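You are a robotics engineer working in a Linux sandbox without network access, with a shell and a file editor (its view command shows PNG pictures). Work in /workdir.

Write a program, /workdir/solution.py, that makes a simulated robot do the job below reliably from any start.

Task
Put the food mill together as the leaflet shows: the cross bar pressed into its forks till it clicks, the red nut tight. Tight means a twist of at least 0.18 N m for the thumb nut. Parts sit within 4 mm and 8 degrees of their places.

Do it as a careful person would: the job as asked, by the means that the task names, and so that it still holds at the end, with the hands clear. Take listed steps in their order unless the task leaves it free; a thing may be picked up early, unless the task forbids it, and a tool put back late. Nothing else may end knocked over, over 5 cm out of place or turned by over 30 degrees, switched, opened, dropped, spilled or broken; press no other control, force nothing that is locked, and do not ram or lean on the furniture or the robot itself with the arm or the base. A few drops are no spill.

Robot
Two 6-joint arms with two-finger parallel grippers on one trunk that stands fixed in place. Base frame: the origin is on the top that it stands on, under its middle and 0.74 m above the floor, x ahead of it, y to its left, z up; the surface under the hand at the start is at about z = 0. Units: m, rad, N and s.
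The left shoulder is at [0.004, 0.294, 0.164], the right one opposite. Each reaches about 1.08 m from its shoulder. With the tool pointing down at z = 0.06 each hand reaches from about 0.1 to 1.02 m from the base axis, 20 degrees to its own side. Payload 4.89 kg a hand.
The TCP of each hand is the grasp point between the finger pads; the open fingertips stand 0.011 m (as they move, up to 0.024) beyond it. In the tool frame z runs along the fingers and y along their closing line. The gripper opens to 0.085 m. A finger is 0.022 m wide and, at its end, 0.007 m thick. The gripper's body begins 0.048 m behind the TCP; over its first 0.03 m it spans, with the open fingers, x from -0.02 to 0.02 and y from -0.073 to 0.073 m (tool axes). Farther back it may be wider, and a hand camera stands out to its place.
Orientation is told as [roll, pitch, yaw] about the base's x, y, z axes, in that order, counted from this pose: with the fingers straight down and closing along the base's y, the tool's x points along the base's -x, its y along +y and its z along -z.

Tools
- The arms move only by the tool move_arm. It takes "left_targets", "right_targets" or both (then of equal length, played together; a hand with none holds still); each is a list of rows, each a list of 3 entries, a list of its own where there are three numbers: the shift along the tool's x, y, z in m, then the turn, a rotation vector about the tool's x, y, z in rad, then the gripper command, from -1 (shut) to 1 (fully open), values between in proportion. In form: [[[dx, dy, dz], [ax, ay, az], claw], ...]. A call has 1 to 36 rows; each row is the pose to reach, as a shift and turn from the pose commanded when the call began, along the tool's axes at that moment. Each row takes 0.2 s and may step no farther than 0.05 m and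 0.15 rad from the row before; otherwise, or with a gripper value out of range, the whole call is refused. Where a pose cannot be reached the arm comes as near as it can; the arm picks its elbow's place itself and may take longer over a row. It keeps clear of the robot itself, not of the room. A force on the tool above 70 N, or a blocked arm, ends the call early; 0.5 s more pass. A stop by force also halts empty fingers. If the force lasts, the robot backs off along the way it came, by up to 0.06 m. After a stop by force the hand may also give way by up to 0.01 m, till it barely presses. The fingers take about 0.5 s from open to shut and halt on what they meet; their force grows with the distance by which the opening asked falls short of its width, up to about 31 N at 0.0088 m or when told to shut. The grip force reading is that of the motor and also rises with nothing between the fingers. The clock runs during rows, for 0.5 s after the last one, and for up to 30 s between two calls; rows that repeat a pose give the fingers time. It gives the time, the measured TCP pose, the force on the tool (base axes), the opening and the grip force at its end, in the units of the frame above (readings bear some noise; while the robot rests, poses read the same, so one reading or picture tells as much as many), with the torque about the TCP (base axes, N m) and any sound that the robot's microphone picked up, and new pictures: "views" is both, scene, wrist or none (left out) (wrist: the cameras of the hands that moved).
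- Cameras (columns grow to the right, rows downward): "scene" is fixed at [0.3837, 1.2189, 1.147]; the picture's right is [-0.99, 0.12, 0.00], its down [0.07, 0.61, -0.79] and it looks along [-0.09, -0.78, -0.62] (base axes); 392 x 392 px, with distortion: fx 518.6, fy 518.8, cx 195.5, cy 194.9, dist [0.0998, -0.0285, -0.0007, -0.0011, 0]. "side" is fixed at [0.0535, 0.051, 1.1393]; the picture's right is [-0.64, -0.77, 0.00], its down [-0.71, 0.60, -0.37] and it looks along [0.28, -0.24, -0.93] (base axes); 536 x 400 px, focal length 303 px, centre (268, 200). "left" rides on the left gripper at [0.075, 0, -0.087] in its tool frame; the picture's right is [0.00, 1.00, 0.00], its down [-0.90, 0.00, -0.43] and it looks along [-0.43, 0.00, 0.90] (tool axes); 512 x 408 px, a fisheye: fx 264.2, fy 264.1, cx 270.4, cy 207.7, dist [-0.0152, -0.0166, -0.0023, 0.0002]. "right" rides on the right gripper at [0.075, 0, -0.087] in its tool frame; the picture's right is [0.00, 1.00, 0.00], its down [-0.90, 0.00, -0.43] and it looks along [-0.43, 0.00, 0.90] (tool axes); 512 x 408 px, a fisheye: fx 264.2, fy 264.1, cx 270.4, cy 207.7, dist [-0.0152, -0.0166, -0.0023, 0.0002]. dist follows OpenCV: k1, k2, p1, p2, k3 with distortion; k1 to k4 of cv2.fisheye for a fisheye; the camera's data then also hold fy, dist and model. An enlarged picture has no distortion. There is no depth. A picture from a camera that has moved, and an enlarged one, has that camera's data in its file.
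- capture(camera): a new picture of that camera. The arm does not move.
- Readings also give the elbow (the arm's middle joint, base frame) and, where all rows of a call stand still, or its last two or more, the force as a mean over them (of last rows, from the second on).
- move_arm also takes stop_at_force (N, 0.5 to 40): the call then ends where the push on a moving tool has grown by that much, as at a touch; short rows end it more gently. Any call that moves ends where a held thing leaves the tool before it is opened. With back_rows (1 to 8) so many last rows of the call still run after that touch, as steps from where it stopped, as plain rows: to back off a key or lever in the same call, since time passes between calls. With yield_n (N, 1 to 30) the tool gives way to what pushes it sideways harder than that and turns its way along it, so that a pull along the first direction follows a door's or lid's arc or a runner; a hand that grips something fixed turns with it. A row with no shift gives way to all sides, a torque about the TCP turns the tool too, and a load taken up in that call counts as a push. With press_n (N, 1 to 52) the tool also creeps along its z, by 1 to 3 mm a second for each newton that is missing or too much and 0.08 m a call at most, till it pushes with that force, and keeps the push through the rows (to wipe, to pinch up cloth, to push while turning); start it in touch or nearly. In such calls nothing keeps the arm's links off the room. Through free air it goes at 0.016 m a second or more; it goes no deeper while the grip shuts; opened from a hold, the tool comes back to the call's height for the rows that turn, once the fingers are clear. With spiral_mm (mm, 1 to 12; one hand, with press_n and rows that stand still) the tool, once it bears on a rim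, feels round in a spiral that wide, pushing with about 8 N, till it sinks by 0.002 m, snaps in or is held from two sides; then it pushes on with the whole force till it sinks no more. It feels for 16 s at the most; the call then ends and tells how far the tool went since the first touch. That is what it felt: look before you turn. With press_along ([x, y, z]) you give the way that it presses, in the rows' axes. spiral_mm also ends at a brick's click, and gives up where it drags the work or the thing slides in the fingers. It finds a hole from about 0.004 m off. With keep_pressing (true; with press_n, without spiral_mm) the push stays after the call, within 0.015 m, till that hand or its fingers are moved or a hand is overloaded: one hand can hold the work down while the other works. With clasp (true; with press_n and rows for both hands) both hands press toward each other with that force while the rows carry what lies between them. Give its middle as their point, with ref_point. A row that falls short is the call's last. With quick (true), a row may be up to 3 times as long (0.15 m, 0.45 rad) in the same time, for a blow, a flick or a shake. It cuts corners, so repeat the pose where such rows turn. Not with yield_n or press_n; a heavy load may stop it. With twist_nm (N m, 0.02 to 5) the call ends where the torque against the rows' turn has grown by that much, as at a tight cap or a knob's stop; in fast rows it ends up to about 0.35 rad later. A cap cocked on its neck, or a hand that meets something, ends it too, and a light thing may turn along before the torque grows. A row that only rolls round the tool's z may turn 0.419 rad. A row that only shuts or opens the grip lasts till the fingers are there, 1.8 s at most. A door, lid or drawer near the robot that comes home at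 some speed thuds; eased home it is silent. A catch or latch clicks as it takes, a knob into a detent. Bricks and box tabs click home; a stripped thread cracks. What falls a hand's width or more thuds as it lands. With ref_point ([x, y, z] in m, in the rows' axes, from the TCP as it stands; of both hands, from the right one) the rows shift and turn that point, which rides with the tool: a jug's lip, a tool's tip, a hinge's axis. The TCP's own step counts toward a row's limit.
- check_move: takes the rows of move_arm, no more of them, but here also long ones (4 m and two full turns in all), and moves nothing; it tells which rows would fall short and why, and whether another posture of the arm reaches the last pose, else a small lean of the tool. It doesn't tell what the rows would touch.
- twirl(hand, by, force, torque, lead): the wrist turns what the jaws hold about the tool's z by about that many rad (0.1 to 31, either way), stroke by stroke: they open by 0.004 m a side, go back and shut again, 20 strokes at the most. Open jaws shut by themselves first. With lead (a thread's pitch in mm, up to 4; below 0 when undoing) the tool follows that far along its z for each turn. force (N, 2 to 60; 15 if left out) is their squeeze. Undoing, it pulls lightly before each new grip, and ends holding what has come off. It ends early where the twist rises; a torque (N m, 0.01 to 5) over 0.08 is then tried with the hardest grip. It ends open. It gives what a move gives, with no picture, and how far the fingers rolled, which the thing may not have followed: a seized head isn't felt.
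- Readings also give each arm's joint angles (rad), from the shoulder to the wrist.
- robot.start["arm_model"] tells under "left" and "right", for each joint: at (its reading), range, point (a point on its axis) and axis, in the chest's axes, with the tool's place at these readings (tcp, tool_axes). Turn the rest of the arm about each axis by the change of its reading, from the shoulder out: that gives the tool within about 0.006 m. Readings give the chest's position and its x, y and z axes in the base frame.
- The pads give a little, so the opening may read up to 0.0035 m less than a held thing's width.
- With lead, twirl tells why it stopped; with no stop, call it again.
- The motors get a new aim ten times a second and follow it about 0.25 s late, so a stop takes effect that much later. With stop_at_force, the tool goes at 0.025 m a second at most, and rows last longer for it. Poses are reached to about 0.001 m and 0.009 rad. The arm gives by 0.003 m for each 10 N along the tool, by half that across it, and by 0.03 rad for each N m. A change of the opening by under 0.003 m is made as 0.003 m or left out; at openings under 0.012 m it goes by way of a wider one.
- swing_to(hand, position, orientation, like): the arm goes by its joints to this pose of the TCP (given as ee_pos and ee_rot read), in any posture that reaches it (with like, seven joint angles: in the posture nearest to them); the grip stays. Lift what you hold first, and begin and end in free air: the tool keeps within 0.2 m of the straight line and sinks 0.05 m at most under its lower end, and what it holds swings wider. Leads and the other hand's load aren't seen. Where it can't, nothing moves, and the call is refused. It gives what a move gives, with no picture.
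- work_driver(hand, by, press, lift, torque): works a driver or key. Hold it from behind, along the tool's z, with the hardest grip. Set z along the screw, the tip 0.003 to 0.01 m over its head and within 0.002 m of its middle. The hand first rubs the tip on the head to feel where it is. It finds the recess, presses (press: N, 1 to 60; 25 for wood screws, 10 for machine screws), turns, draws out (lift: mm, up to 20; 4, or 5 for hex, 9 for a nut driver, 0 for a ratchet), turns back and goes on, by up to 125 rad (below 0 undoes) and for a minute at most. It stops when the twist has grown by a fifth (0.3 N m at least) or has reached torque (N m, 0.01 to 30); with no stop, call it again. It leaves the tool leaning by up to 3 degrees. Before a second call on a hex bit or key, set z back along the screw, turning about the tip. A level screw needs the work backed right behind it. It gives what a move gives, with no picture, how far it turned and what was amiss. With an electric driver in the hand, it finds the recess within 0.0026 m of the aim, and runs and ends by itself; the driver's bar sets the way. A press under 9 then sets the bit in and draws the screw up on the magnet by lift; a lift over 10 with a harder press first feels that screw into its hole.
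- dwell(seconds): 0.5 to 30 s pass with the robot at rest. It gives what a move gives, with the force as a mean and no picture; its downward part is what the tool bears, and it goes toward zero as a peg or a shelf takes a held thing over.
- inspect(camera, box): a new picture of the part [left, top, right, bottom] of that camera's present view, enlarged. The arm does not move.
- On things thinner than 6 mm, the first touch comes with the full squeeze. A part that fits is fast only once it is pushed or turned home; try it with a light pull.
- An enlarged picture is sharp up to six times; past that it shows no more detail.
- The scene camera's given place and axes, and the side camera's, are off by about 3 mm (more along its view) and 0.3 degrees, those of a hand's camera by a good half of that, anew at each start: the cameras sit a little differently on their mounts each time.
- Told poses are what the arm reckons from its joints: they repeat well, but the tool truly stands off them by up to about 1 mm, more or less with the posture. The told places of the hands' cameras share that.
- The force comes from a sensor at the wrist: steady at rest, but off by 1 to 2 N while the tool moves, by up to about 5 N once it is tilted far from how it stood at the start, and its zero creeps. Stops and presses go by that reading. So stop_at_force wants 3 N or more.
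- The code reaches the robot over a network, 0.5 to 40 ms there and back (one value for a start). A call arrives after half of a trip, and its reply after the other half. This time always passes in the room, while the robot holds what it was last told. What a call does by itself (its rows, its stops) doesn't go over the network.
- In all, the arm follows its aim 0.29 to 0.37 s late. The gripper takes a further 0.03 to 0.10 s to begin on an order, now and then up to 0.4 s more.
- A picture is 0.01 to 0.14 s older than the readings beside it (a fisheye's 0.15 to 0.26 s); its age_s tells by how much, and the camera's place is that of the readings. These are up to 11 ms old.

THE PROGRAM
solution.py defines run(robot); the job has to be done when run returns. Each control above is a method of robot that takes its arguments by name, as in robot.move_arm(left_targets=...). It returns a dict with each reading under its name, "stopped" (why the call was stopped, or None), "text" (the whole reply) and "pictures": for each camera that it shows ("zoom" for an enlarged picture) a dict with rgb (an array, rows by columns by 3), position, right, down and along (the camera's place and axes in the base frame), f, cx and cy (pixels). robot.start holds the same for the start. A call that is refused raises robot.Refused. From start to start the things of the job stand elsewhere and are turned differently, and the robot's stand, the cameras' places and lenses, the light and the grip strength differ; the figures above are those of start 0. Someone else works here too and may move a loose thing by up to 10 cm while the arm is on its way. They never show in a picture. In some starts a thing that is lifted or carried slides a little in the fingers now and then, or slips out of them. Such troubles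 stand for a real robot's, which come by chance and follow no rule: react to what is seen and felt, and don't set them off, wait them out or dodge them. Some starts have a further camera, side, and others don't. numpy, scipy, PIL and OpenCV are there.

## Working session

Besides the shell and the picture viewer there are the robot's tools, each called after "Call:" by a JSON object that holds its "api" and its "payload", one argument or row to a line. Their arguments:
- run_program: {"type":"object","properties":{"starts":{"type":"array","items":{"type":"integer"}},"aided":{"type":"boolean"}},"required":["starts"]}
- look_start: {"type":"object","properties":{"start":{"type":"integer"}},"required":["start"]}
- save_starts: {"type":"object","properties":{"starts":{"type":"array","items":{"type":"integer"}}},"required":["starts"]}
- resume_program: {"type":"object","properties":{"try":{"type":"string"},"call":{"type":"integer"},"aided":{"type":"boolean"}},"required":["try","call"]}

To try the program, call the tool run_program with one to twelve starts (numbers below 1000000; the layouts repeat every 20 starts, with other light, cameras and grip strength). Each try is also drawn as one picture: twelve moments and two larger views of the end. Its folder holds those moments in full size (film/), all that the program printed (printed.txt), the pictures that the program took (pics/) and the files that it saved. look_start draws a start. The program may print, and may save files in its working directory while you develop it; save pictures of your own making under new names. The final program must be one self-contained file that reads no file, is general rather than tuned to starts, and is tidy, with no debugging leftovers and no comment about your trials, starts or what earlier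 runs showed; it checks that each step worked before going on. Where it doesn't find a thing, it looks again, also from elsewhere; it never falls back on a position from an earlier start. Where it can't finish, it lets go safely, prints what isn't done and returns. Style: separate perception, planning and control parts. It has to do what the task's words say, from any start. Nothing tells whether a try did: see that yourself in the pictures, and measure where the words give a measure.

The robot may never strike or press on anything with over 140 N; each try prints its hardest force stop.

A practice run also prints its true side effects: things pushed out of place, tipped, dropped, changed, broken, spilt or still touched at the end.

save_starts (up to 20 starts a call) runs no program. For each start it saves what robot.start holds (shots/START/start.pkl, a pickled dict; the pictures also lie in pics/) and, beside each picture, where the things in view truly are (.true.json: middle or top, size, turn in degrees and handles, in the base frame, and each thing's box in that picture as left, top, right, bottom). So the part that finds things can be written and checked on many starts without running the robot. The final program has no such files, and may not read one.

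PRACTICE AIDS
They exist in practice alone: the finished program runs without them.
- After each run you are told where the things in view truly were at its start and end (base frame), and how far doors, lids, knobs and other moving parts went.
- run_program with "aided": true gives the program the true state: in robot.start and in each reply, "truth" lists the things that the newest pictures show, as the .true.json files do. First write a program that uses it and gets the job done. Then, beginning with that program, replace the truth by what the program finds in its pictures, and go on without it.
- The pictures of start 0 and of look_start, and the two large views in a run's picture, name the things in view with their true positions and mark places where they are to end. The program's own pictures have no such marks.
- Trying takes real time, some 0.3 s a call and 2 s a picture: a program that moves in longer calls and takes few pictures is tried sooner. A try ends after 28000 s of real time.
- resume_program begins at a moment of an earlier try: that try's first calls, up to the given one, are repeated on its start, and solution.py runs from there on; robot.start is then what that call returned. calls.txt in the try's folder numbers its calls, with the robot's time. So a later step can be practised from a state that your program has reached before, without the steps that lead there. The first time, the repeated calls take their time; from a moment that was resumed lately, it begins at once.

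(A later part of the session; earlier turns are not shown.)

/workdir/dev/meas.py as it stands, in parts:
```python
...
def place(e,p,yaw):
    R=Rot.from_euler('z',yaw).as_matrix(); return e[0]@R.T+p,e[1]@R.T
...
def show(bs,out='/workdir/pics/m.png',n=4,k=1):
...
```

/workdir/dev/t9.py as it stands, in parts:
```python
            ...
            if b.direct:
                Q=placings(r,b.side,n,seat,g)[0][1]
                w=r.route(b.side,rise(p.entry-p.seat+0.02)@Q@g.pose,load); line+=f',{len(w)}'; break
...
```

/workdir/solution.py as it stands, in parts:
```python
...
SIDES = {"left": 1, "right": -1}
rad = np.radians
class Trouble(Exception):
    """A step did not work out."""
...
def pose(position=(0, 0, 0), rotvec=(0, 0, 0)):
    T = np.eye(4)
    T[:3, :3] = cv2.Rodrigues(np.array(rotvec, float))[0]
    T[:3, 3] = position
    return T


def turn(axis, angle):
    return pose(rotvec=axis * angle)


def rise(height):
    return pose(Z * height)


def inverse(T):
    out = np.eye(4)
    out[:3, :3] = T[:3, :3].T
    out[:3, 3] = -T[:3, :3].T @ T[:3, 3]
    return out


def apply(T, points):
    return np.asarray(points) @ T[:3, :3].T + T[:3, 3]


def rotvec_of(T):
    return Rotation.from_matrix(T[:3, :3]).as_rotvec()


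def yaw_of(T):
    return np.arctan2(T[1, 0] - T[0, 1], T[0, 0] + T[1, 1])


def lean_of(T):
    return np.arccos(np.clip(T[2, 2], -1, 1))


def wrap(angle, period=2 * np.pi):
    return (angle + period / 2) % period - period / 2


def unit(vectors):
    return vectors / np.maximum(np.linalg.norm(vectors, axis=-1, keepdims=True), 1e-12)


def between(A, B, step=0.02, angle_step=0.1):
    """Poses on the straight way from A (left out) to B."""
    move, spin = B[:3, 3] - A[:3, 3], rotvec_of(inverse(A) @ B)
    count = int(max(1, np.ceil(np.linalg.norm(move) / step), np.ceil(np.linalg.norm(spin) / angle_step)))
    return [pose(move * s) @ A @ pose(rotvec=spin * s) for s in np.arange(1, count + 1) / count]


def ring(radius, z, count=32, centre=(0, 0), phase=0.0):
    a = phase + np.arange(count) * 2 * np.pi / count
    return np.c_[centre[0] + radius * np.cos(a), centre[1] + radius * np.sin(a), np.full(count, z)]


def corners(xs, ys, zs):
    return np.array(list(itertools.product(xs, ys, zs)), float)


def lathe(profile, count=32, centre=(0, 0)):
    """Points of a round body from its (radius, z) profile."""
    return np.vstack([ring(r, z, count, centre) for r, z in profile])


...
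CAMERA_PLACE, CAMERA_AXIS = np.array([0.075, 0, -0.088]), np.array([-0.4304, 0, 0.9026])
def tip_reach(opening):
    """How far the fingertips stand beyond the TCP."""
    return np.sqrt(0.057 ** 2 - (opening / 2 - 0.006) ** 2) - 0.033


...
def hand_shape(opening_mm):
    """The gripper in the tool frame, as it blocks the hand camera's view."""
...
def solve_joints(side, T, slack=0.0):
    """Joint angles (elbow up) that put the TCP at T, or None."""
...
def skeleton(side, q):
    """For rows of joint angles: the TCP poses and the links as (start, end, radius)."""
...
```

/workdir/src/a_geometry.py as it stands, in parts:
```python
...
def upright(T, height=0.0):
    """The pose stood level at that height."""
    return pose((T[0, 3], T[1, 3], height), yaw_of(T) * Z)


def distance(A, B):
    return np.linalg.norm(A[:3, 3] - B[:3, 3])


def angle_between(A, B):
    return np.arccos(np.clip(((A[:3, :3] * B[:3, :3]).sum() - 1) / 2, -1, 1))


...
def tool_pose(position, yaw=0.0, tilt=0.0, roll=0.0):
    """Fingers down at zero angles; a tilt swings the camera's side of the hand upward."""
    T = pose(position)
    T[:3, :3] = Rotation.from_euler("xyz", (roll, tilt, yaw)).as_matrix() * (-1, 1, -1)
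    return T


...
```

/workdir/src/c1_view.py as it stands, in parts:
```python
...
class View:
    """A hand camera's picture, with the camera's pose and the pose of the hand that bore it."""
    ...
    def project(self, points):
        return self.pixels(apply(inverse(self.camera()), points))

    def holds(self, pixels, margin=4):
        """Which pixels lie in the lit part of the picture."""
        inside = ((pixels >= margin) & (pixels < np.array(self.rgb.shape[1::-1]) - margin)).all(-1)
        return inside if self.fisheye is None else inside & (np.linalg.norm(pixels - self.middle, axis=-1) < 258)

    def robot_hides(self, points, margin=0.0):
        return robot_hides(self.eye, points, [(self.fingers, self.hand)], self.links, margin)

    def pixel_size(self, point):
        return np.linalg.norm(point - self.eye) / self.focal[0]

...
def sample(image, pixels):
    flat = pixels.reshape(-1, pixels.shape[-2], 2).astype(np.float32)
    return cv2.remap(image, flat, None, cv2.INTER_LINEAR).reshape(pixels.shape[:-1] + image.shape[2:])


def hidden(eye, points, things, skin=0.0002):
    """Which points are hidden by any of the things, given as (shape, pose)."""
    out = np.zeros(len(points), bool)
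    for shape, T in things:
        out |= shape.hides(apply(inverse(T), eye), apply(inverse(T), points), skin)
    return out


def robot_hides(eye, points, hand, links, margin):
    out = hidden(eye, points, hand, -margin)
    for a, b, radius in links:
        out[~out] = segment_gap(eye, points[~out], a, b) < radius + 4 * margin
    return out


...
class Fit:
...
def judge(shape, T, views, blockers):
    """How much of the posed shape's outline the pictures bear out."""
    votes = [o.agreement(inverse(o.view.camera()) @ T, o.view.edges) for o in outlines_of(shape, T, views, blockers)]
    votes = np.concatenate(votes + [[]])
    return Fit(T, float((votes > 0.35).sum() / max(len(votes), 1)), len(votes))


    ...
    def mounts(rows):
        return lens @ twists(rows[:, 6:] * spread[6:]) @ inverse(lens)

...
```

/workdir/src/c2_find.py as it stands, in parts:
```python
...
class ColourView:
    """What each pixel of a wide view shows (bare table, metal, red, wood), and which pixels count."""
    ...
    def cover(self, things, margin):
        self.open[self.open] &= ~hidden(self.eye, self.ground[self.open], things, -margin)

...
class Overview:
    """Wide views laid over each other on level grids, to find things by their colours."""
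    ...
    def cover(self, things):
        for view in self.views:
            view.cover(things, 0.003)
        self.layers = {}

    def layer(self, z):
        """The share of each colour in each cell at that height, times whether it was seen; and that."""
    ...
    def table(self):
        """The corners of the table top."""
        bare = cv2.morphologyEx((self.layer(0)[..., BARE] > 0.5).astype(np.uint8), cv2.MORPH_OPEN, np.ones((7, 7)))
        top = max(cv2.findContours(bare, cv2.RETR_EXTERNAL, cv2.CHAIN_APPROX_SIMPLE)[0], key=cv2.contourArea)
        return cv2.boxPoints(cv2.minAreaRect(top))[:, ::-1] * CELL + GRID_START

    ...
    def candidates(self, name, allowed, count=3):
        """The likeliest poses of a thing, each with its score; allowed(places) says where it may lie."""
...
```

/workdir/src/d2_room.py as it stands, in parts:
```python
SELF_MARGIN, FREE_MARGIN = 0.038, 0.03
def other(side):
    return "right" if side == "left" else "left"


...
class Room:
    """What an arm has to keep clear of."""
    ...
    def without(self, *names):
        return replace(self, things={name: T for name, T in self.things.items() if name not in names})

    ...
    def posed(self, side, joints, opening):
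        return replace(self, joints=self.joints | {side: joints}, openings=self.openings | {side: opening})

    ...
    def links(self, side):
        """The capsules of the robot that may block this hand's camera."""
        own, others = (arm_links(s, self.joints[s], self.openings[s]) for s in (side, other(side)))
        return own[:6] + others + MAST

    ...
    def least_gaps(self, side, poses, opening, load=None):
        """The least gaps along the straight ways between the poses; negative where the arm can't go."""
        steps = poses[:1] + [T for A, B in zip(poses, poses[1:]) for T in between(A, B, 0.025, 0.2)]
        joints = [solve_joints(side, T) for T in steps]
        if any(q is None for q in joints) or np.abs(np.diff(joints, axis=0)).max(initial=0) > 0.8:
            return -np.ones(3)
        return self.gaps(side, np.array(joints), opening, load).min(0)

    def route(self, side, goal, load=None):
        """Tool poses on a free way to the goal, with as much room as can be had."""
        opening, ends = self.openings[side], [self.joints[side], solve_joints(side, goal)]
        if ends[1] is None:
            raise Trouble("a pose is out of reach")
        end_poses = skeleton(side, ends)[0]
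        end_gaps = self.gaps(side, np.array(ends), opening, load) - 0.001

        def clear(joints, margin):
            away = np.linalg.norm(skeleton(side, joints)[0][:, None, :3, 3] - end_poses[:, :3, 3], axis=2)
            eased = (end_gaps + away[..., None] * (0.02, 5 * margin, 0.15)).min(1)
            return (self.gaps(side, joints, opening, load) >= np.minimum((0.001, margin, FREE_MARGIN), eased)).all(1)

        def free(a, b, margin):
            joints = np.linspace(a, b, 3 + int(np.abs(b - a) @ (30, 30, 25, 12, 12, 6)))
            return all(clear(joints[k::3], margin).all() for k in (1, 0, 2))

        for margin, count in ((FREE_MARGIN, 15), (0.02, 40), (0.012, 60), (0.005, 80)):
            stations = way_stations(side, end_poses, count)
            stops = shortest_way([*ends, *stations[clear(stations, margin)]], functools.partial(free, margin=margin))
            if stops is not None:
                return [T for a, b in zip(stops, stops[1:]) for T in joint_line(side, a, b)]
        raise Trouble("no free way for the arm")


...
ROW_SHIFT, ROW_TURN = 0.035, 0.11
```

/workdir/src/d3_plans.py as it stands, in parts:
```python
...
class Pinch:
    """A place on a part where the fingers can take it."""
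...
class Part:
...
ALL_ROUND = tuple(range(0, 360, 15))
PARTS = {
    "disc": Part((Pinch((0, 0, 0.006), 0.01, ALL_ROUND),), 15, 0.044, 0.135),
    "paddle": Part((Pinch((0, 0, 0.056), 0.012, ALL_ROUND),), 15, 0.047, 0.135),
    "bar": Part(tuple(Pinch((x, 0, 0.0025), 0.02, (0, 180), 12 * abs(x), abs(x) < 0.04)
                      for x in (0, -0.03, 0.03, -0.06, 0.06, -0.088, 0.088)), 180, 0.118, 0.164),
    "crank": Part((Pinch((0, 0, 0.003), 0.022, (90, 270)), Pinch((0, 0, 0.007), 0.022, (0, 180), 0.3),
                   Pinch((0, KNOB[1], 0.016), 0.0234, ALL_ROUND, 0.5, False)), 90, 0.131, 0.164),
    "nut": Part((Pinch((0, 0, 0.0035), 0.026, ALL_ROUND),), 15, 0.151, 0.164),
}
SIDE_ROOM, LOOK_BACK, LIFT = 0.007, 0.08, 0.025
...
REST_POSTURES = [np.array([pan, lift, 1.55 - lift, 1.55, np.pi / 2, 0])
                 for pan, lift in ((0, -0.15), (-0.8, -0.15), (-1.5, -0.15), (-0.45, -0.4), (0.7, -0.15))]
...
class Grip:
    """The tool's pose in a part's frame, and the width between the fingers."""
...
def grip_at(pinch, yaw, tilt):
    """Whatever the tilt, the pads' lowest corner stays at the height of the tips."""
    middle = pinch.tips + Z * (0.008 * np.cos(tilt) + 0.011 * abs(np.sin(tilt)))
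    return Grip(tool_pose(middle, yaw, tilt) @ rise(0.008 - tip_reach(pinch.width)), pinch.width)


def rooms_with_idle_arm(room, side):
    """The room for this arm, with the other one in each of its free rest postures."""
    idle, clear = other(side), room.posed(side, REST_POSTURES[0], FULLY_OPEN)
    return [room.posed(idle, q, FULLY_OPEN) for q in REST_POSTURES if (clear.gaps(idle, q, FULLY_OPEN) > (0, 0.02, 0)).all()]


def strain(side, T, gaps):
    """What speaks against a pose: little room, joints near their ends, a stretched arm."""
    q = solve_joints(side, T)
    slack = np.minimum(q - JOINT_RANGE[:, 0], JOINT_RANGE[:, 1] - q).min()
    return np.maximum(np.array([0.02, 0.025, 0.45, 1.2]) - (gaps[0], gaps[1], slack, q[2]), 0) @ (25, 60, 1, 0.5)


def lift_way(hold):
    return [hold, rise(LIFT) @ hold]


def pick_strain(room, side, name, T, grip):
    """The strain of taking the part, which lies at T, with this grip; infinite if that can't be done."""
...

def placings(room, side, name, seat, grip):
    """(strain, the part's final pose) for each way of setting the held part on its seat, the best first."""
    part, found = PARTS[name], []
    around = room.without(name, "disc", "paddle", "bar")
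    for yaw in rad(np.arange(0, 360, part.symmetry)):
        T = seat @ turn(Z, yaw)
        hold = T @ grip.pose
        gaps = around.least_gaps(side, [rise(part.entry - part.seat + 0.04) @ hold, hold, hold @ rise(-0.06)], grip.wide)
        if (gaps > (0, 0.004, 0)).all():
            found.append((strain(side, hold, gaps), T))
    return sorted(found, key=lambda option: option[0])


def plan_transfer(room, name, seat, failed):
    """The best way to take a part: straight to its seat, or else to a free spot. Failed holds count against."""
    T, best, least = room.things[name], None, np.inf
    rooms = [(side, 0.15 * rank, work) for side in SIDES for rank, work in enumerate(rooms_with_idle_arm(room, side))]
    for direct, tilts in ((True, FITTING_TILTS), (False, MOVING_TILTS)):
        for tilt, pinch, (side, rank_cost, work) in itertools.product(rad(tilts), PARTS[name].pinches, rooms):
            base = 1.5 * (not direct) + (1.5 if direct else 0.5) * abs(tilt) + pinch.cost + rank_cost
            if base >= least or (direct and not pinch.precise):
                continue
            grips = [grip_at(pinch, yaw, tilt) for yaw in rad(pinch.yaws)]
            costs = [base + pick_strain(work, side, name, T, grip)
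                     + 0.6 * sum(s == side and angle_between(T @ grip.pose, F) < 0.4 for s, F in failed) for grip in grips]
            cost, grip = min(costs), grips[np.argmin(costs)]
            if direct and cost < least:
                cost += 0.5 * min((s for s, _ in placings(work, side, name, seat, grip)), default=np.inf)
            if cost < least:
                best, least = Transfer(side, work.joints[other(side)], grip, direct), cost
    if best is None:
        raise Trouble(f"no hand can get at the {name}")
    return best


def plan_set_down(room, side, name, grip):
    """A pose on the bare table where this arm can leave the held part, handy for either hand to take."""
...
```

```bash
cd /workdir; cat > src/c3_scene.py <<'E'


SEEN_WELL, SEEN = 0.55, 0.4
LYING_FLAT, LYING_LOOSE = (0.003, 0.003, 0.001, 0.004, 0.004, 0.06), (0.005, 0.005, 0.008, 0.1, 0.1, 0.12)
IN_FINGERS = (0.004, 0.001, 0.004, 0.02, 0.1, 0.03)


class Scene:
    """Where the things are. Those that sit in the bowl move with it."""

    def __init__(self):
        self.things, self.fitted = {}, []
        self.table, self.walls = None, np.zeros((0, 4))

    def shapes(self, *left_out):
        return [(SHAPES[name], T) for name, T in self.things.items() if name not in left_out]

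    def put(self, name, T):
        if name == "bowl" and name in self.things:
            change = T @ inverse(self.things[name])
            self.things |= {part: change @ self.things[part] for part in self.fitted}
        self.things[name] = T

    def on_table(self, places):
        edges = np.roll(self.table, -1, 0) - self.table
        inward = unit(edges[:, ::-1] * (1, -1))
        inward *= np.sign(((self.table.mean(0) - self.table) * inward).sum(1))[:, None]
        return np.c_[inward, np.zeros(4), -(inward * self.table).sum(1)] if places is None else \
            (((places[:, None] - self.table) * inward).sum(2) > 0.008).all(1)

    def map_table(self, overview):
        """Find the table's edges; each is taken for a wall unless the floor shows beyond it."""
        self.table = overview.table()
        walls = []
        for a, b, plane in zip(self.table, np.roll(self.table, -1, 0), self.on_table(None)):
            beyond = np.linspace(a, b, 40) - 0.04 * plane[:2]
            found = sample(overview.layer(0), (beyond[:, ::-1] - GRID_START[::-1]) / CELL).mean(0)
            if found[RED] + found[WOOD] < 0.5 * found[-1] and plane[0] < 0.7:
                walls.append(plane)
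        self.walls = np.reshape(walls, (-1, 4))

    def lying(self, name, guess, views):
        """The pose of a loose thing near a guess: flat on the table, unless the pictures say otherwise."""
        blockers = self.shapes(name)
        flat = fit(SHAPES[name], upright(guess), views, LYING_FLAT, blockers)
        if name == "bowl" or (flat.support > 0.8 and name != "paddle"):
            return flat
        loose = fit(SHAPES[name], guess, views, LYING_LOOSE, blockers)
        return loose if loose.support > flat.support + 0.08 else flat

    def find(self, name, overview, near=None):
        """Look for a thing on the table, or only within reach of a place. Tells whether it was found."""
        def allowed(places):
            return self.on_table(places) & (near is None or np.linalg.norm(places - near[:2, 3], axis=1) < 0.3)

        best = None
        for score, guess in overview.candidates(name, allowed):
            found = Fit(guess, score, 0) if name == "leaflet" else self.lying(name, guess, [v.view for v in overview.views])
            if found.support > SEEN and (best is None or score * found.support > best[0]):
                best = score * found.support, found.pose
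        if best is None or best[0] < PATTERN_FLOOR.get(name, 0.36):
            return False
        self.put(name, best[1])
        return True

    def find_all(self, names, views, near=None):
        """Look for these things in wide views; returns those that are still missing."""
        overview = Overview([ColourView(view) for view in views])
        if self.table is None:
            self.map_table(overview)
        overview.cover(self.shapes(*names, *self.fitted * ("bowl" in names)))
        missing = []
        for name in (name for name in PATTERNS if name in names):
            if self.find(name, overview, near):
                overview.cover([(SHAPES[name], self.things[name])])
            else:
                missing.append(name)
        return missing

    def track(self, name, views):
        """Measure a loose thing anew where it was; if it isn't there, look round it. Tells whether it was found."""
        found = self.lying(name, self.things[name], views)
        if found.support > SEEN_WELL:
            self.put(name, found.pose)
            return True
        if self.find_all([name], views[:1], self.things[name]):
            return False
        self.put(name, self.lying(name, self.things[name], views).pose)
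        return True

    def strays(self, view, *left_out):
        """The loose things that should show well in this view but are no longer near it."""
        lost = []
        for name in [name for name in self.things if name not in (*left_out, *self.fitted, "leaflet")]:
            points = apply(self.things[name], SHAPES[name].cloud)
            shown = view.holds(view.project(points), 20) & ~view.robot_hides(points, 0.002)
            shown &= ~hidden(view.eye, points, self.shapes(name, *self.fitted))
            if shown.mean() > 0.7 and np.linalg.norm(points.mean(0) - view.eye) < 0.4:
                if self.lying(name, self.things[name], [view]).support < SEEN and not self.track(name, [view]):
                    lost.append(name)
        return lost

    def measure_bowl(self, views, extra=()):
        found = fit(SHAPES["bowl"], self.things["bowl"], views, (0.003, 0.003, 0.0005, 0.002, 0.002, 0.03),
                    self.shapes("bowl") + list(extra))
        if found.support > SEEN:
            self.put("bowl", found.pose)
        return found.support > SEEN

    def measure_fitted(self, name, views, spread, extra=()):
        """Measure a part in the bowl anew. Tells whether the pictures bear it out."""
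        found = fit(SHAPES[name], self.things[name], views, spread, self.shapes(name) + list(extra))
        if found.support > SEEN:
            self.things[name] = found.pose
        return found.support > SEEN

    def in_hand(self, name, views, grip):
        """The tool's pose in the frame of the part that it holds, or None where the part doesn't show."""
        hand = views[0].hand
        found = fit(SHAPES[name], hand @ inverse(grip), views, IN_FINGERS, frame=hand @ rise(0.015))
        return inverse(found.pose) @ hand if found.support > SEEN else None


PATTERN_FLOOR = {"bowl": 0.15, "stand": 0.15}
E
python - <<'E'
s=open('src/d3_plans.py').read()
def sub(a,b):
    global s
    assert a in s,a
    s=s.replace(a,b)
sub('''"nut": Part((Pinch((0, 0, 0.0035), 0.026, ALL_ROUND),)''','''"nut": Part((Pinch((0, 0, 0.0035), 0.026, ALL_ROUND[1::2]),)''')
sub('''def placings(room, side, name, seat, grip):
    """(strain, the part's final pose) for each way of setting the held part on its seat, the best first."""''','''def placings(room, side, name, seat, grip, origin):
    """(cost, the part's final pose) for each way of bringing it from a tool pose to its seat, the best first."""''')
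sub('''            found.append((strain(side, hold, gaps), T))''','''            travel = np.abs(solve_joints(side, hold) - solve_joints(side, origin, 0.2)).max()
            found.append((strain(side, hold, gaps) + 0.15 * travel, T))''')
sub('''placings(work, side, name, seat, grip))''','''placings(work, side, name, seat, grip, T @ grip.pose))''')
s+='''

def camera_eye(hand):
    return apply(hand, CAMERA_PLACE)


def plan_hover(room, side, name, T, grip, key_points):
    """A tool pose near the way in from which the camera sees the key points past the held part."""
    over, best, most = rise(PARTS[name].entry - T[2, 3]) @ T @ grip.pose, None, -np.inf
    load = apply(inverse(grip.pose), SHAPES[name].cloud)
    for offset in corners((0, -0.02, 0.02, 0.04, 0.07), (0, -0.02, 0.02, -0.04, 0.04), (0.015, 0.035)):
        hand = pose(unit(over[:3, 0] * (-1, -1, 0)) * offset[0] + unit(over[:3, 1] * (1, 1, 0)) * offset[1] + Z * offset[2]) @ over
        blockers = [(hand_shape(round(grip.width * 1000)), hand), (SHAPES[name], hand @ inverse(grip.pose))]
        merit = (~hidden(camera_eye(hand), key_points, blockers, -0.003)).mean() - 3 * np.linalg.norm(offset)
        if merit > most and (room.least_gaps(side, [hand, over], grip.width, load) > 0).all():
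            best, most = hand, merit
    if best is None:
        raise Trouble(f"no room to hold the {name} over the bowl")
    return best


def plan_lookouts(room, side, point, count, height):
    """Tool poses over a point, turned as differently as can be, from which the camera sees it."""
    options = []
    for yaw in rad(np.arange(0, 360, 15)):
        T = tool_pose(point + Z * height, yaw) @ pose(-0.025 * X)
        if (room.least_gaps(side, [T], FULLY_OPEN) > (0.003, 0.02, 0)).all():
            q = solve_joints(side, T)
            if not robot_hides(camera_eye(T), point + ring(0.04, 0, 6), [], room.posed(side, q, FULLY_OPEN).links(side), 0).any():
                options.append((q[5], T))
    options.sort(key=lambda option: option[0])
    options = [option for option in options if abs(option[0]) < 2.3] or options
    if not options:
        return []
    picks = np.unique(np.linspace(0, len(options) - 1, count + 2 * (count == 1)).round().astype(int))
    picks = picks[len(picks) // 2:][:1] if count == 1 else picks
    return [options[k][1] for k in picks]


def plan_upright_work(room, poses, opening):
    """(arm, the other one's rest posture, tool pose): the best of these poses to come down on from above."""
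    best, least = None, np.inf
    for side in SIDES:
        for rank, work in enumerate(rooms_with_idle_arm(room, side)):
            for T in poses:
                gaps = work.least_gaps(side, [T @ rise(-LOOK_BACK), T], opening)
                cost = strain(side, T, gaps) + 0.15 * rank if (gaps > 0).all() else np.inf
                cost += 0.3 * distance(skeleton(side, room.joints[side])[0][0], T)
                if cost < least:
                    best, least = (side, work.joints[other(side)], T), cost
    if best is None:
        raise Trouble("no hand can get over the bowl")
    return best


def stop_pose(axis, azimuth, tilt):
    """Shut fingers, pointing at the shaft, in the way of the crank's knob."""
    return tool_pose(axis * (1, 1, 0) + 0.08 * ring(1, 0, 1, phase=azimuth)[0] + 0.16 * Z, azimuth, tilt)


def plan_tightening(room):
    """(turning arm, its grip's pose, the azimuth and tilt of the other hand that keeps the crank from turning)."""
    nut, best, least = room.things["nut"], None, np.inf
    grips = [upright(nut, nut[2, 3]) @ grip_at(PARTS["nut"].pinches[0], yaw, 0).pose for yaw in rad(ALL_ROUND[1::2])]
    towards_handle = yaw_of(room.things["bowl"]) + rad(77)
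    for side, tilt, turn_by in itertools.product(SIDES, rad((80, 70, 60)), rad(np.arange(-180, 180, 10))):
        holder, azimuth = other(side), towards_handle + turn_by
        stop = stop_pose(nut[:3, 3], azimuth, tilt)
        gaps = room.posed(side, REST_POSTURES[0], FULLY_OPEN).least_gaps(holder, [stop @ rise(-0.07), stop], 0)
        if (gaps < (0, 0.006, 0.02)).any():
            continue
        cost = strain(holder, stop, gaps) + 0.15 * abs(turn_by) + (rad(80) - tilt)
        joints = [(q, T) for q, T in ((solve_joints(side, T), T) for T in grips) if q is not None]
        if cost >= least or len(joints) < 9:
            continue
        work = room.without("nut", "paddle").posed(holder, solve_joints(holder, stop), 0)
        gaps = work.gaps(side, np.array([q for q, _ in joints]), 0.04)
        cost += 40 * max(-gaps[:, 0].min(), 0)
        if (gaps.min(0) > (-0.02, 0.003, 0)).all() and cost < least:
            start = max(range(len(joints)), key=lambda k: min(gaps[k, 0], 0.02) - 0.002 * abs(joints[k][0][5]))
            best, least = (side, inverse(nut) @ joints[start][1], azimuth, tilt), cost
    if best is None:
        raise Trouble("no way to hold the crank while the nut is turned")
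    return best
'''
open('src/d3_plans.py','w').write(s)

s=open('src/d2_room.py').read()
sub('''    def route(self, side, goal, load=None):
        """Tool poses on a free way to the goal, with as much room as can be had."""''','''    def route(self, side, goal, load=None):
        """Tool poses on a free way to the goal, with as much room as can be had. An empty hand keeps high."""''')
sub('''        def clear(joints, margin):''','''        def clear(joints, margin):
            height = 0.16 if load is None and margin == FREE_MARGIN else FREE_MARGIN''')
sub('''(0.02, 5 * margin, 0.15)).min(1)''','''(0.02, 5 * margin, 3 * height)).min(1)''')
sub('''(0.001, margin, FREE_MARGIN), eased''','''(0.001, margin, height), eased''')
open('src/d2_room.py','w').write(s)
E
cat > src/e_control.py <<'E'


# =============================================================================
# Control
# =============================================================================

class Arms:
    """The robot's arms, grippers and hand cameras."""

    def __init__(self, robot):
        self.robot, self.reading = robot, dict(robot.start)
        self.claws = dict.fromkeys(SIDES, 1.0)
        self.mounts = {side: np.eye(4) for side in SIDES}

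    def tool(self, side):
        roll, tilt, yaw = self.reading[f"{side}_ee_rot"]
        return tool_pose(self.reading[f"{side}_ee_pos"], yaw, tilt, roll)

    def joints(self, side):
        return np.array(self.reading[f"{side}_joint angles"])[[0, 1, 3, 4, 5, 6]]

    def opening(self, side):
        return self.reading[f"{side}_opening"]

    def holds_something(self, side):
        return self.claws[side] == -1 and self.opening(side) > 0.003

    def call(self, control, **arguments):
        try:
            reply = getattr(self.robot, control)(**arguments)
        except self.robot.Refused as refusal:
            raise Trouble(f"{control} was refused: {refusal}") from None
        self.reading |= reply
        return reply

    def play(self, side, steps, **options):
        """Run rows, given as poses in the present tool frame. Returns why the call was stopped, if it was."""
        rows = [[T[:3, 3].tolist(), rotvec_of(T).tolist(), self.claws[side]] for T in steps]
        return self.call("move_arm", **{f"{side}_targets": rows}, **options)["stopped"]

    def follow(self, side, poses):
        """Go through free air."""
        for k in range(0, len(poses), 20):
            stretch, here = poses[k:k + 20], inverse(self.tool(side))
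            stopped = self.play(side, [here @ T for T in stretch + stretch[-1:] * 2])
            if stopped or distance(self.tool(side), stretch[-1]) > 0.006:
                raise Trouble(f"the {side} arm didn't get through: {stopped or 'it fell short'}")

    def go_straight(self, side, goal):
        self.follow(side, between(self.tool(side), goal, ROW_SHIFT, ROW_TURN))

    def feel(self, side, poses, force=5):
        """Go through the poses until something is touched. Tells whether the way was free."""
        here = inverse(self.tool(side))
        return not self.play(side, [here @ T for T in poses + poses[-1:]], stop_at_force=force)

    def feel_to(self, side, goal, slow=0.01, force=5):
        """The same on a straight line, slowly over its last stretch."""
        start = self.tool(side)
        late = pose(unit(start[:3, 3] - goal[:3, 3]) * min(slow, distance(start, goal))) @ goal
        return self.feel(side, between(start, late) + between(late, goal, 0.002), force)

    def press(self, side, force, **options):
        """Push straight down with this force. Returns what was heard."""
        down = (self.tool(side)[:3, :3].T @ -Z).tolist()
        self.play(side, [np.eye(4)] * 12, press_n=force, press_along=down, **options)
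        return self.heard()

    def heard(self):
        return " ".join(re.findall(r"^heard: (.*)$", self.reading["text"], re.MULTILINE))

    def set_fingers(self, side, opening):
        """Open to this width, or shut with zero. Returns the opening reached."""
        claw = float(np.clip(2 * opening / FULLY_OPEN - 1, -1, 1))
        if claw != self.claws[side]:
            self.claws[side] = claw
            self.play(side, [np.eye(4)] * 3)
        return self.opening(side)

    def screw(self, side, torque, pitch):
        """Turn the held nut on for a while. Tells whether it came up to the torque."""
        reply = self.call("twirl", hand=side, by=20, lead=pitch, torque=torque)
        self.claws[side] = 2 * self.opening(side) / FULLY_OPEN - 1
        return "rose to the torque" in reply["text"]

    def look(self, side, links, spots=()):
        """The hand camera's wide view, then an enlarged one of each spot (point, radius) that lies in it."""
        def view(picture):
            return View(picture, self.tool(side), self.opening(side), self.mounts[side], links)

        views = [view(self.call("capture", camera=side)["pictures"][side])]
        size = np.array(views[0].rgb.shape[1::-1])
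        for point, radius in spots:
            middle, half = views[0].project(point), int(np.clip(radius / views[0].pixel_size(point), 43, 200))
            if views[0].holds(middle):
                corner = np.clip(middle.round() - half, 0, size - 2 * half).astype(int).tolist()
                box = corner + [c + 2 * half for c in corner]
                views.append(view(self.call("inspect", camera=side, box=box)["pictures"]["zoom"]))
        return views
E
cat > src/f_job.py <<'E'


# =============================================================================
# The job
# =============================================================================

SURVEY = [((0.28, 0.12, 0.4), 0, 14), ((0.36, 0.36, 0.42), 90, 10), ((0.33, 0.34, 0.42), 0, 10)]
FURTHER_LOOKOUTS = [((0.36, y, 0.33), yaw, tilt) for y in (0.15, 0.4, -0.1, 0.55) for yaw, tilt in ((150, -5), (-60, 10), (0, -15))]
CLOSE_UPS = {"disc": ((0, 0, 0.003), 0.07), "paddle": ((0, 0, 0.03), 0.075), "bar": ((0, 0, 0.01), 0.04),
             "crank": ((0, 0.033, 0.015), 0.058), "nut": ((0, 0, 0.012), 0.025)}
HOSTS = {"paddle": "disc", "bar": "paddle", "crank": "paddle", "nut": "paddle"}
NUT_TORQUE, THREAD_PITCH_MM, TIGHT_NUT_SEAT, CLICKED_BAR_SEAT = 0.27, 1.0, 0.146, 0.116


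class Moved(Trouble):
    """Something is no longer where the plan had it."""


class Job:
    def __init__(self, robot):
        self.arms, self.scene = Arms(robot), Scene()
        self.held = None

    # ---- getting about and looking ----

    def room(self):
        return Room(dict(self.scene.things), self.scene.walls, {side: self.arms.joints(side) for side in SIDES},
                    {side: self.arms.opening(side) for side in SIDES})

    def go(self, side, goal):
        if distance(self.arms.tool(side), goal) < 0.003 and angle_between(self.arms.tool(side), goal) < 0.02:
            return
        load = None
        if self.held and self.held[0] == side:
            load = apply(inverse(self.held[2].pose), SHAPES[self.held[1]].cloud)
        self.arms.follow(side, self.room().route(side, goal, load))

    def rest(self, side, posture=REST_POSTURES[0]):
        self.go(side, skeleton(side, posture)[0][0])

    def make_way_for(self, side, posture):
        try:
            self.rest(other(side), posture)
        except Trouble:
            self.rest(side)
            self.rest(other(side), posture)

    def look(self, side, *spots):
        return self.arms.look(side, self.room().links(side), spots)

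    def close_up(self, name, T=None):
        point, radius = CLOSE_UPS[name]
        return apply(self.scene.things[name] if T is None else T, point), radius

    def lookouts(self, table):
        """Bring each hand in turn to these poses (given for the left one), yielding its wide view."""
        for side, sign in SIDES.items():
            self.make_way_for(side, REST_POSTURES[0])
            self.arms.set_fingers(side, FULLY_OPEN)
            for position, yaw, tilt in table:
                goal = tool_pose(np.array(position) * (1, sign, 1), sign * rad(yaw), rad(tilt))
                if (self.room().least_gaps(side, [goal], FULLY_OPEN) > (0, 0.02, 0)).all():
                    self.go(side, goal)
                    yield self.look(side)[0]

    def survey(self, needed):
        """Find every loose thing anew, looking from further places while a needed one is missing."""
        views = list(self.lookouts(SURVEY))
        missing = self.scene.find_all([name for name in PATTERNS if name not in self.scene.fitted], views)
        if set(missing) & set(needed):
            for view in self.lookouts(FURTHER_LOOKOUTS):
                views.append(view)
                missing = self.scene.find_all(missing, views[-3:])
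                if not set(missing) & set(needed):
                    break
        for name in missing:
            self.scene.things.pop(name, None)
            if name in needed:
                raise Trouble(f"the {name} is nowhere to be seen")

    def begin(self):
        for side, sign in SIDES.items():
            T = self.arms.tool(side)
            self.arms.go_straight(side, rise(0.42 - T[2, 3]) @ T)
            self.arms.go_straight(side, tool_pose((0.33, 0.34 * sign, 0.42)))
        self.survey(["bowl", "leaflet"])
        for side in SIDES:
            self.calibrate_camera(side)

    def calibrate_camera(self, side):
        """Learn how the camera sits on its mount, from the bowl seen with the hand turned several ways."""
        self.make_way_for(side, REST_POSTURES[0])
        for _ in range(3):
            views, before = [], self.scene.things["bowl"]
            for goal in plan_lookouts(self.room(), side, apply(before, 0.08 * Z), 3, 0.15):
                self.go(side, goal)
                views += self.look(side)
            if not views:
                return
            mount, T = calibrate(SHAPES["bowl"], before, views)
            for view in views:
                view.mount = mount
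            if all(judge(SHAPES["bowl"], T, [view], []).support > SEEN_WELL for view in views):
                self.arms.mounts[side] = mount
                self.scene.put("bowl", T)
                return
            if not self.scene.track("bowl", views[-1:]):
                self.survey(["bowl"])

    def review(self, name, views):
        """Bring the scene up to date from close views of a loose thing."""
        before = dict(self.scene.things)
        lost = [name] * (not self.scene.track(name, views)) + self.scene.strays(views[0], name)
        if lost:
            raise Trouble(f"the {lost[0]} is gone from its place")
        for thing, T in before.items():
            if distance(T, self.scene.things[thing]) > 0.015:
                raise Moved(f"the {thing} has moved")

    # ---- handling a part ----

    def take(self, name, plan):
        side, grip, things = plan.side, plan.grip, self.scene.things
        self.make_way_for(side, plan.rest)
        self.arms.set_fingers(side, grip.wide)
        self.go(side, things[name] @ grip.pose @ rise(-LOOK_BACK))
        for back in (0.035, 0):
            self.review(name, self.look(side, self.close_up(name)))
            if pick_strain(self.room(), side, name, things[name], grip) == np.inf:
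                raise Moved(f"the {name} needs another grip")
            hold = things[name] @ grip.pose
            self.arms.go_straight(side, hold @ rise(-distance(hold, self.arms.tool(side))))
            if not self.arms.feel_to(side, hold @ rise(-back)):
                raise Trouble(f"the fingers met something on the way to the {name}")
        if abs(self.arms.set_fingers(side, 0) - grip.width) > 0.003:
            self.let_go(side, grip.wide)
            raise Trouble(f"the fingers missed the {name}")
        self.held = side, name, grip
        del things[name]
        self.arms.go_straight(side, lift_way(self.arms.tool(side))[-1])

    def let_go(self, side, opening):
        self.arms.set_fingers(side, opening)
        self.held = None
        self.draw_back(side)

    def draw_back(self, side):
        """Take the hand out along its own axis, as far as is free."""
        T, opening = self.arms.tool(side), self.arms.opening(side)
        for back in (LOOK_BACK, 0.06, 0.04, 0.02):
            gaps = self.room().least_gaps(side, [T @ rise(-back)], opening)
            if gaps[0] > -0.002:
                return self.arms.go_straight(side, T @ rise(-back))

    def check_hold(self, views):
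        """See how the held part lies in the fingers now."""
        side, name, grip = self.held
        found = self.scene.in_hand(name, views, grip.pose) if self.arms.holds_something(side) else None
        if found is None:
            raise Trouble(f"the {name} isn't in the fingers as it was")
        self.held = side, name, Grip(found, grip.width)
        return self.held[2]

    def held_close_up(self):
        side, name, grip = self.held
        return self.close_up(name, self.arms.tool(side) @ inverse(grip.pose))

    def set_down(self):
        """Leave the held part on a free spot of the table."""
        side, name, grip = self.held
        T = plan_set_down(self.room(), side, name, grip)
        self.go(side, rise(0.035) @ T @ grip.pose)
        grip = self.check_hold(self.look(side, self.held_close_up()))
        self.arms.go_straight(side, rise(0.015) @ T @ grip.pose)
        self.arms.feel_to(side, rise(-0.001) @ T @ grip.pose, 0.016, 4)
        self.scene.put(name, T)
        self.let_go(side, grip.wide)

    def seat_of(self, name):
        """Where a part belongs: the disc and the bar go by the bowl, the others by the part under them."""
        things, height = self.scene.things, PARTS[name].seat
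        if name in ("disc", "bar"):
            return upright(things["bowl"], height)
        host = things[HOSTS[name]]
        return upright(host @ rise(SHAPES[HOSTS[name]].points[:, 2].max()), height)

    def way_in(self, name, T):
        """The part's poses from its entry height down to its seat T; the bar follows the shaft at first."""
        part = PARTS[name]
        if name != "bar":
            return [rise(part.entry - part.seat) @ T, rise(min(0.03, part.entry - part.seat - 0.001)) @ T, T]
        paddle = self.scene.things["paddle"]
        on_shaft = [pose(apply(paddle, (z - paddle[2, 3]) * Z) - T[:3, 3]) @ T for z in (part.entry, 0.162, 0.13)]
        return on_shaft + [rise(0.007) @ T, T]

    def aim(self):
        """Hold the part over the bowl and measure both. Returns the tool's way in."""
        side, name, grip = self.held
        options = placings(self.room(), side, name, self.seat_of(name), grip, self.arms.tool(side))
        if not options:
            raise Trouble(f"this grip doesn't bring the {name} to its seat")
        T, host = options[0][1], HOSTS.get(name)
        top = self.scene.things[host] @ rise(SHAPES[host].points[:, 2].max()) if host else T
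        self.go(side, plan_hover(self.room(), side, name, T, grip, apply(top, lathe([(0.005, 0), (0.006, -0.02)], 6))))
        views = self.look(side, self.held_close_up(), *[(apply(top, -0.012 * Z), 0.025)] * bool(host))
        grip, before = self.check_hold(views[:2]), self.scene.things["bowl"]
        load = [(SHAPES[name], views[0].hand @ inverse(grip.pose))]
        if not self.scene.measure_bowl(views[:1], load) and not self.scene.track("bowl", views[:1]):
            raise Trouble("the bowl is gone from its place")
        if distance(before, self.scene.things["bowl"]) > 0.008:
            return None
        if host and not self.scene.measure_fitted(host, views[::2], self.play_of(host), load):
            raise Trouble(f"the {host} doesn't show where it was fitted")
        seat = self.seat_of(name)
        yaw = yaw_of(T) - yaw_of(seat)
        if name in ("bar", "crank"):
            yaw -= wrap(yaw, rad(PARTS[name].symmetry))
        return [T @ grip.pose for T in self.way_in(name, seat @ turn(Z, yaw))]

    def play_of(self, name):
        """How far a fitted part may lie off where it was last seen."""
        lean = 0.005 if name == "disc" else 0.012 if "bar" in self.scene.fitted else 0.025
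        return 0.001, 0.001, 0.0004, lean, lean, 0.001 if name == "disc" else 0.1

    def insert(self):
        """Set the held part on its seat and let go."""
        for _ in range(4):
            way = self.aim()
            if way is None:
                continue
            side, name, grip = self.held
            self.arms.go_straight(side, way[0])
            slow = [T for A, B in zip(way[1:], way[2:]) for T in between(A, B, 0.002)]
            self.arms.feel(side, between(way[0], way[1]) + slow + [rise(-0.001) @ way[-1]], 4)
            if self.arms.tool(side)[2, 3] > way[-1][2, 3] + 0.002:
                self.arms.press(side, 8, spiral_mm=3)
            if self.arms.tool(side)[2, 3] < way[-1][2, 3] + 0.002:
                self.scene.put(name, way[-1] @ inverse(grip.pose))
                return self.let_go(side, grip.wide), side
            self.arms.go_straight(side, rise(way[0][2, 3] - self.arms.tool(side)[2, 3]) @ self.arms.tool(side))
        raise Trouble(f"the {self.held[1]} doesn't go in")

    def sits(self, name, side, height):
        """Look whether a part sits on the bowl's axis, level and at this height."""
        views = self.look(side, self.close_up(name))
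        if not self.scene.measure_bowl(views[:1]):
            raise Trouble("the bowl is gone from its place")
        yaw = {"disc": 0.001, "nut": 0.15}.get(name, 0.06)
        if not self.scene.measure_fitted(name, views, (0.002, 0.002, 0.002, 0.04, 0.04, yaw)):
            return False
        T = inverse(self.scene.things["bowl"]) @ self.scene.things[name]
        return np.hypot(T[0, 3], T[1, 3]) < 0.0035 and abs(T[2, 3] - height) < 0.0025 and lean_of(T) < rad(6.5)

    def mount(self, name):
        """Bring a part to its seat, by way of a free spot if need be."""
        failed = []
        for _ in range(8):
            try:
                if name not in self.scene.things:
                    self.survey(["bowl", name])
                plan = plan_transfer(self.room(), name, self.seat_of(name), failed)
                failed.append((plan.side, self.scene.things[name] @ plan.grip.pose))
                self.take(name, plan)
                if not plan.direct:
                    self.set_down()
                    continue
                self.insert()
                if self.sits(name, plan.side, PARTS[name].seat):
                    self.scene.fitted.append(name)
                    return
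                print(f"The {name} doesn't sit right.")
            except Moved as change:
                print(f"Planning anew: {change}.")
                failed.pop()
            except Trouble as trouble:
                print(f"Trying again: {trouble}.")
                self.free_hands()
                self.survey(["bowl", name])
        raise Trouble(f"the {name} could not be fitted")

    def free_hands(self):
        """Put down what is held and draw the hands back."""
        if self.held and self.arms.holds_something(self.held[0]):
            self.set_down()
        self.held = None
        for side in SIDES:
            if self.arms.tool(side)[2, 3] < 0.22:
                self.draw_back(side)

    # ---- making the parts fast ----

    def click_bar(self):
        """Press the bar home with a fingertip on either side of the shaft."""
        opening = 0.03
        for _ in range(3):
            bar = upright(self.scene.things["bar"], PARTS["bar"].seat + 0.01 + tip_reach(opening))
            side, posture, T = plan_upright_work(self.room().without("bar"), [bar @ tool_pose(0 * Z, rad(a)) for a in (90, 270)], opening)
            touch = inverse(self.scene.things["bar"]) @ T
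            self.make_way_for(side, posture)
            self.arms.set_fingers(side, opening)
            self.go(side, T @ rise(-0.06))
            if not self.sits("bar", side, PARTS["bar"].seat - 0.001):
                raise Trouble("the bar doesn't lie in its forks")
            T = upright(self.scene.things["bar"], PARTS["bar"].seat) @ inverse(upright(bar, PARTS["bar"].seat)) @ T
            self.arms.go_straight(side, rise(0.025) @ T)
            self.arms.feel_to(side, rise(-0.004) @ T, 0.012)
            clicked = any(self.arms.press(side, force) for force in (20, 35, 50))
            self.draw_back(side)
            if self.sits("bar", side, CLICKED_BAR_SEAT) and clicked:
                return
        raise Trouble("the bar didn't click")

    def tighten_nut(self):
        """Screw the nut down while the other hand keeps the crank from turning along."""
        side, grip, azimuth, tilt = plan_tightening(self.room())
        holder, things = other(side), self.scene.things
        self.make_way_for(holder, REST_POSTURES[0])
        self.arms.set_fingers(holder, 0)
        stop = stop_pose(things["bowl"][:3, 3], azimuth, tilt)
        self.go(holder, stop @ rise(-0.07))
        if not self.arms.feel_to(holder, stop):
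            raise Trouble("the hand met something on its way to the crank")
        self.arms.set_fingers(side, 0.04)
        self.go(side, things["nut"] @ grip @ rise(-0.06))
        if not self.sits("nut", side, PARTS["nut"].seat):
            raise Trouble("the nut isn't on its thread")
        hold = pose(things["nut"][:3, 3] - apply(self.arms.tool(side), inverse(grip)[:3, 3])) @ self.arms.tool(side)
        self.arms.go_straight(side, rise(0.03) @ hold)
        if not self.arms.feel_to(side, hold):
            raise Trouble("the fingers met something on the way to the nut")
        tight = any(self.arms.screw(side, NUT_TORQUE, THREAD_PITCH_MM) for _ in range(6))
        self.let_go(side, 0.045)
        self.arms.go_straight(holder, self.arms.tool(holder) @ rise(-0.07))
        things["nut"] = upright(things["nut"], TIGHT_NUT_SEAT)
        things["crank"] = pose(things["crank"][:3, 3], (azimuth - rad(77)) * Z)
        if not (self.sits("nut", side, TIGHT_NUT_SEAT) and tight):
            raise Trouble("the nut didn't come tight")


def run(robot):
    job = Job(robot)
    steps = [("find the parts", job.begin),
             ("fit the sieve disc", lambda: job.mount("disc")),
             ("fit the paddle", lambda: job.mount("paddle")),
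             ("fit the cross bar", lambda: job.mount("bar")),
             ("click the cross bar home", job.click_bar),
             ("fit the crank", lambda: job.mount("crank")),
             ("fit the thumb nut", lambda: job.mount("nut")),
             ("tighten the thumb nut", job.tighten_nut)]
    try:
        while steps:
            steps[0][1]()
            print(f"Done: {steps.pop(0)[0]}.")
    except Trouble as trouble:
        print(f"Stopping: {trouble}. Not done: {'; '.join(name for name, _ in steps)}.")
    try:
        job.free_hands()
        for side in SIDES:
            job.rest(side)
    except Trouble as trouble:
        print(f"The hands may not be clear: {trouble}.")
E
cat > dev/debug.py <<'E'


# ---- development hooks ----
import pickle as _pk, time as _tm
np.set_printoptions(precision=1,suppress=True,linewidth=200)
_LOG=open('log.txt','w'); _N=[0]; _CALLS=[0]
def _log(*a): print(*a,file=_LOG,flush=True)
_print=print
def print(*a,**k):
    _print(*a,**k)
    if 'file' not in k: _print('##',*a,file=_LOG,flush=True)
def _pr(T): return 'p=%s r=%s'%(T[:3,3]*1e3,np.degrees(rotvec_of(T)))
_NAME={id(s):n for n,s in SHAPES.items()}
_VIEWS={}
def _vid(v):
    if not hasattr(v,'vid'):
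        v.vid=len(_VIEWS); _VIEWS[v.vid]=1
        _pk.dump(dict(png=cv2.imencode('.png',v.rgb,[cv2.IMWRITE_PNG_COMPRESSION,1])[1],**{k:getattr(v,k) for k in('focal','middle','fisheye','told','hand','mount','links')},opening=v.opening),open('v%03d.pkl'%v.vid,'wb'))
    return v.vid
_vinit=View.__init__
def _vi(self,picture,hand,opening,mount,links):
    _vinit(self,picture,hand,opening,mount,links); self.opening=opening; _vid(self)
View.__init__=_vi
_FITS=open('fits.pkl','wb')
_fit=fit
def fit(shape,guess,views,spread,blockers=(),frame=None):
    r=_fit(shape,guess,views,spread,blockers,frame); _N[0]+=1; F=guess if frame is None else frame
    n=_NAME.get(id(shape),'?')
    _log('  fit%d %s v%s sup %.2f n%d %s | d %s'%(_N[0],n,[_vid(v) for v in views],r.support,r.count,_pr(r.pose),_pr(inverse(F)@r.pose@inverse(guess)@F)))
    _pk.dump(dict(n=_N[0],name=n,guess=guess,views=[_vid(v) for v in views],mounts=[v.mount for v in views],spread=spread,blockers=[(_NAME.get(id(s)),T) for s,T in blockers],frame=frame,pose=r.pose,support=r.support),_FITS); _FITS.flush()
    return r
_call=Arms.call
def _c(self,control,**kw):
    r=_call(self,control,**kw); _CALLS[0]+=1
    if control in('capture','inspect'): return r
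    side=kw.get('hand') or ('left' if 'left_targets' in kw else 'right')
    extra=[l for l in r['text'].split('\n') if l and not l.startswith(('left_','right_','chest','time'))]
    rows=kw.get(side+'_targets',[])
    _log('c%d t%.0f %s %s n%d %s p=%s F=%s open=%.1f %s'%(_CALLS[0],r['time'],control[:4],side[0],len(rows),{k:v for k,v in kw.items() if 'targets' not in k and k not in('press_along','hand')} or '',np.array(r[side+'_ee_pos'])*1e3,np.array(r[side+'_ft_force']),r[side+'_opening']*1e3,' | '.join(extra)[:330]))
    if 'truth' in r and r['truth']!=getattr(self,'_tr',None): self._tr=r['truth']
    return r
Arms.call=_c
def _wrap(cls,name):
    f=getattr(cls,name)
    def g(self,*a,**k):
        _log('>',name,*[x for x in a if isinstance(x,str)]); t=_tm.time()
        return f(self,*a,**k)
    setattr(cls,name,g)
for _n in 'survey calibrate_camera take set_down aim insert sits mount free_hands click_bar tighten_nut'.split():
    if hasattr(Job,_n): _wrap(Job,_n)
_pt=plan_transfer
def plan_transfer(*a):
    t=_tm.time(); b=_pt(*a); _log('  plan',a[1],b.side,'direct',b.direct,'rest',b.rest[:2],'tilt %.0f'%np.degrees(np.arcsin(b.grip.pose[2,0])),'grip',b.grip.pose[:3,3]*1e3,'%.1fs'%(_tm.time()-t)); return b
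_cal=calibrate
def calibrate(*a):
    m,T=_cal(*a); _log('  mount',_pr(inverse(pose(CAMERA_PLACE))@m@pose(CAMERA_PLACE)),'bowl',_pr(T),len(a[2])); return m,T
E
cat > dev/build.sh <<'E'
cd /workdir; cat src/[a-f]*.py > solution.py; if [ "$1" != final ]; then cat dev/debug.py >> solution.py; fi; python -m py_compile solution.py && wc -l solution.py
E
sed -i "s/placings(r,b.side,n,seat,g)/placings(r,b.side,n,seat,g,H)/" dev/t9.py
sh dev/build.sh; python -m pyflakes solution.py 2>/dev/null | head
```

```text
1799 solution.py
```

Call:
{"api": "run_program", "payload": {
  "starts": [1]
}}

```text
start 1: the program ran to its end; ended at 359 s after 168 calls; force stops 0; side effects: none; picture: runs/022_start1/film.png
truly, at the start (base frame, m): food mill bowl middle [0.397, 0.16, 0.064], turned 3.0 degrees; sieve disc middle [0.258, -0.101, 0.014], turned -100.0 degrees; paddle middle [0.331, -0.266, 0.056], turned 23.0 degrees; mill crank middle [0.406, 0.417, 0.02], turned -3.0 degrees; cross bar middle [0.202, 0.234, 0.005], turned -73.0 degrees; thumb nut middle [0.203, 0.087, 0.008], turned 47.0 degrees; leaflet middle [0.656, 0.236, 0.133], turned -98.0 degrees; paddle stand middle [0.485, -0.1, 0.016], turned -90.0 degrees
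truly, at the end (base frame, m): food mill bowl middle [0.397, 0.16, 0.064], turned 3.0 degrees; sieve disc middle [0.399, 0.117, 0.058], turned -31.0 degrees; paddle middle [0.399, 0.117, 0.103], turned 78.0 degrees; mill crank middle [0.406, 0.417, 0.02], turned -3.0 degrees; cross bar middle [0.399, 0.116, 0.121], turned 3.0 degrees; thumb nut middle [0.203, 0.087, 0.008], turned 47.0 degrees; leaflet middle [0.656, 0.236, 0.133], turned -98.0 degrees; paddle stand middle [0.485, -0.1, 0.016], turned -90.0 degrees
Done: find the parts.
The disc doesn't sit right.
Done: fit the sieve disc.
Done: fit the paddle.
Trying again: the right arm didn't get through: stopped in row 3 (right hand): the held thing left the tool; the commanded pose is now the measured one.
Done: fit the cross bar.
Stopping: the left arm didn't get through: stopped in row 3 (left hand): the held thing left the tool; the commanded pose is now the measured one. Not done: click the cross bar home; fit the crank; fit the thumb nut; tighten the thumb nut.
```

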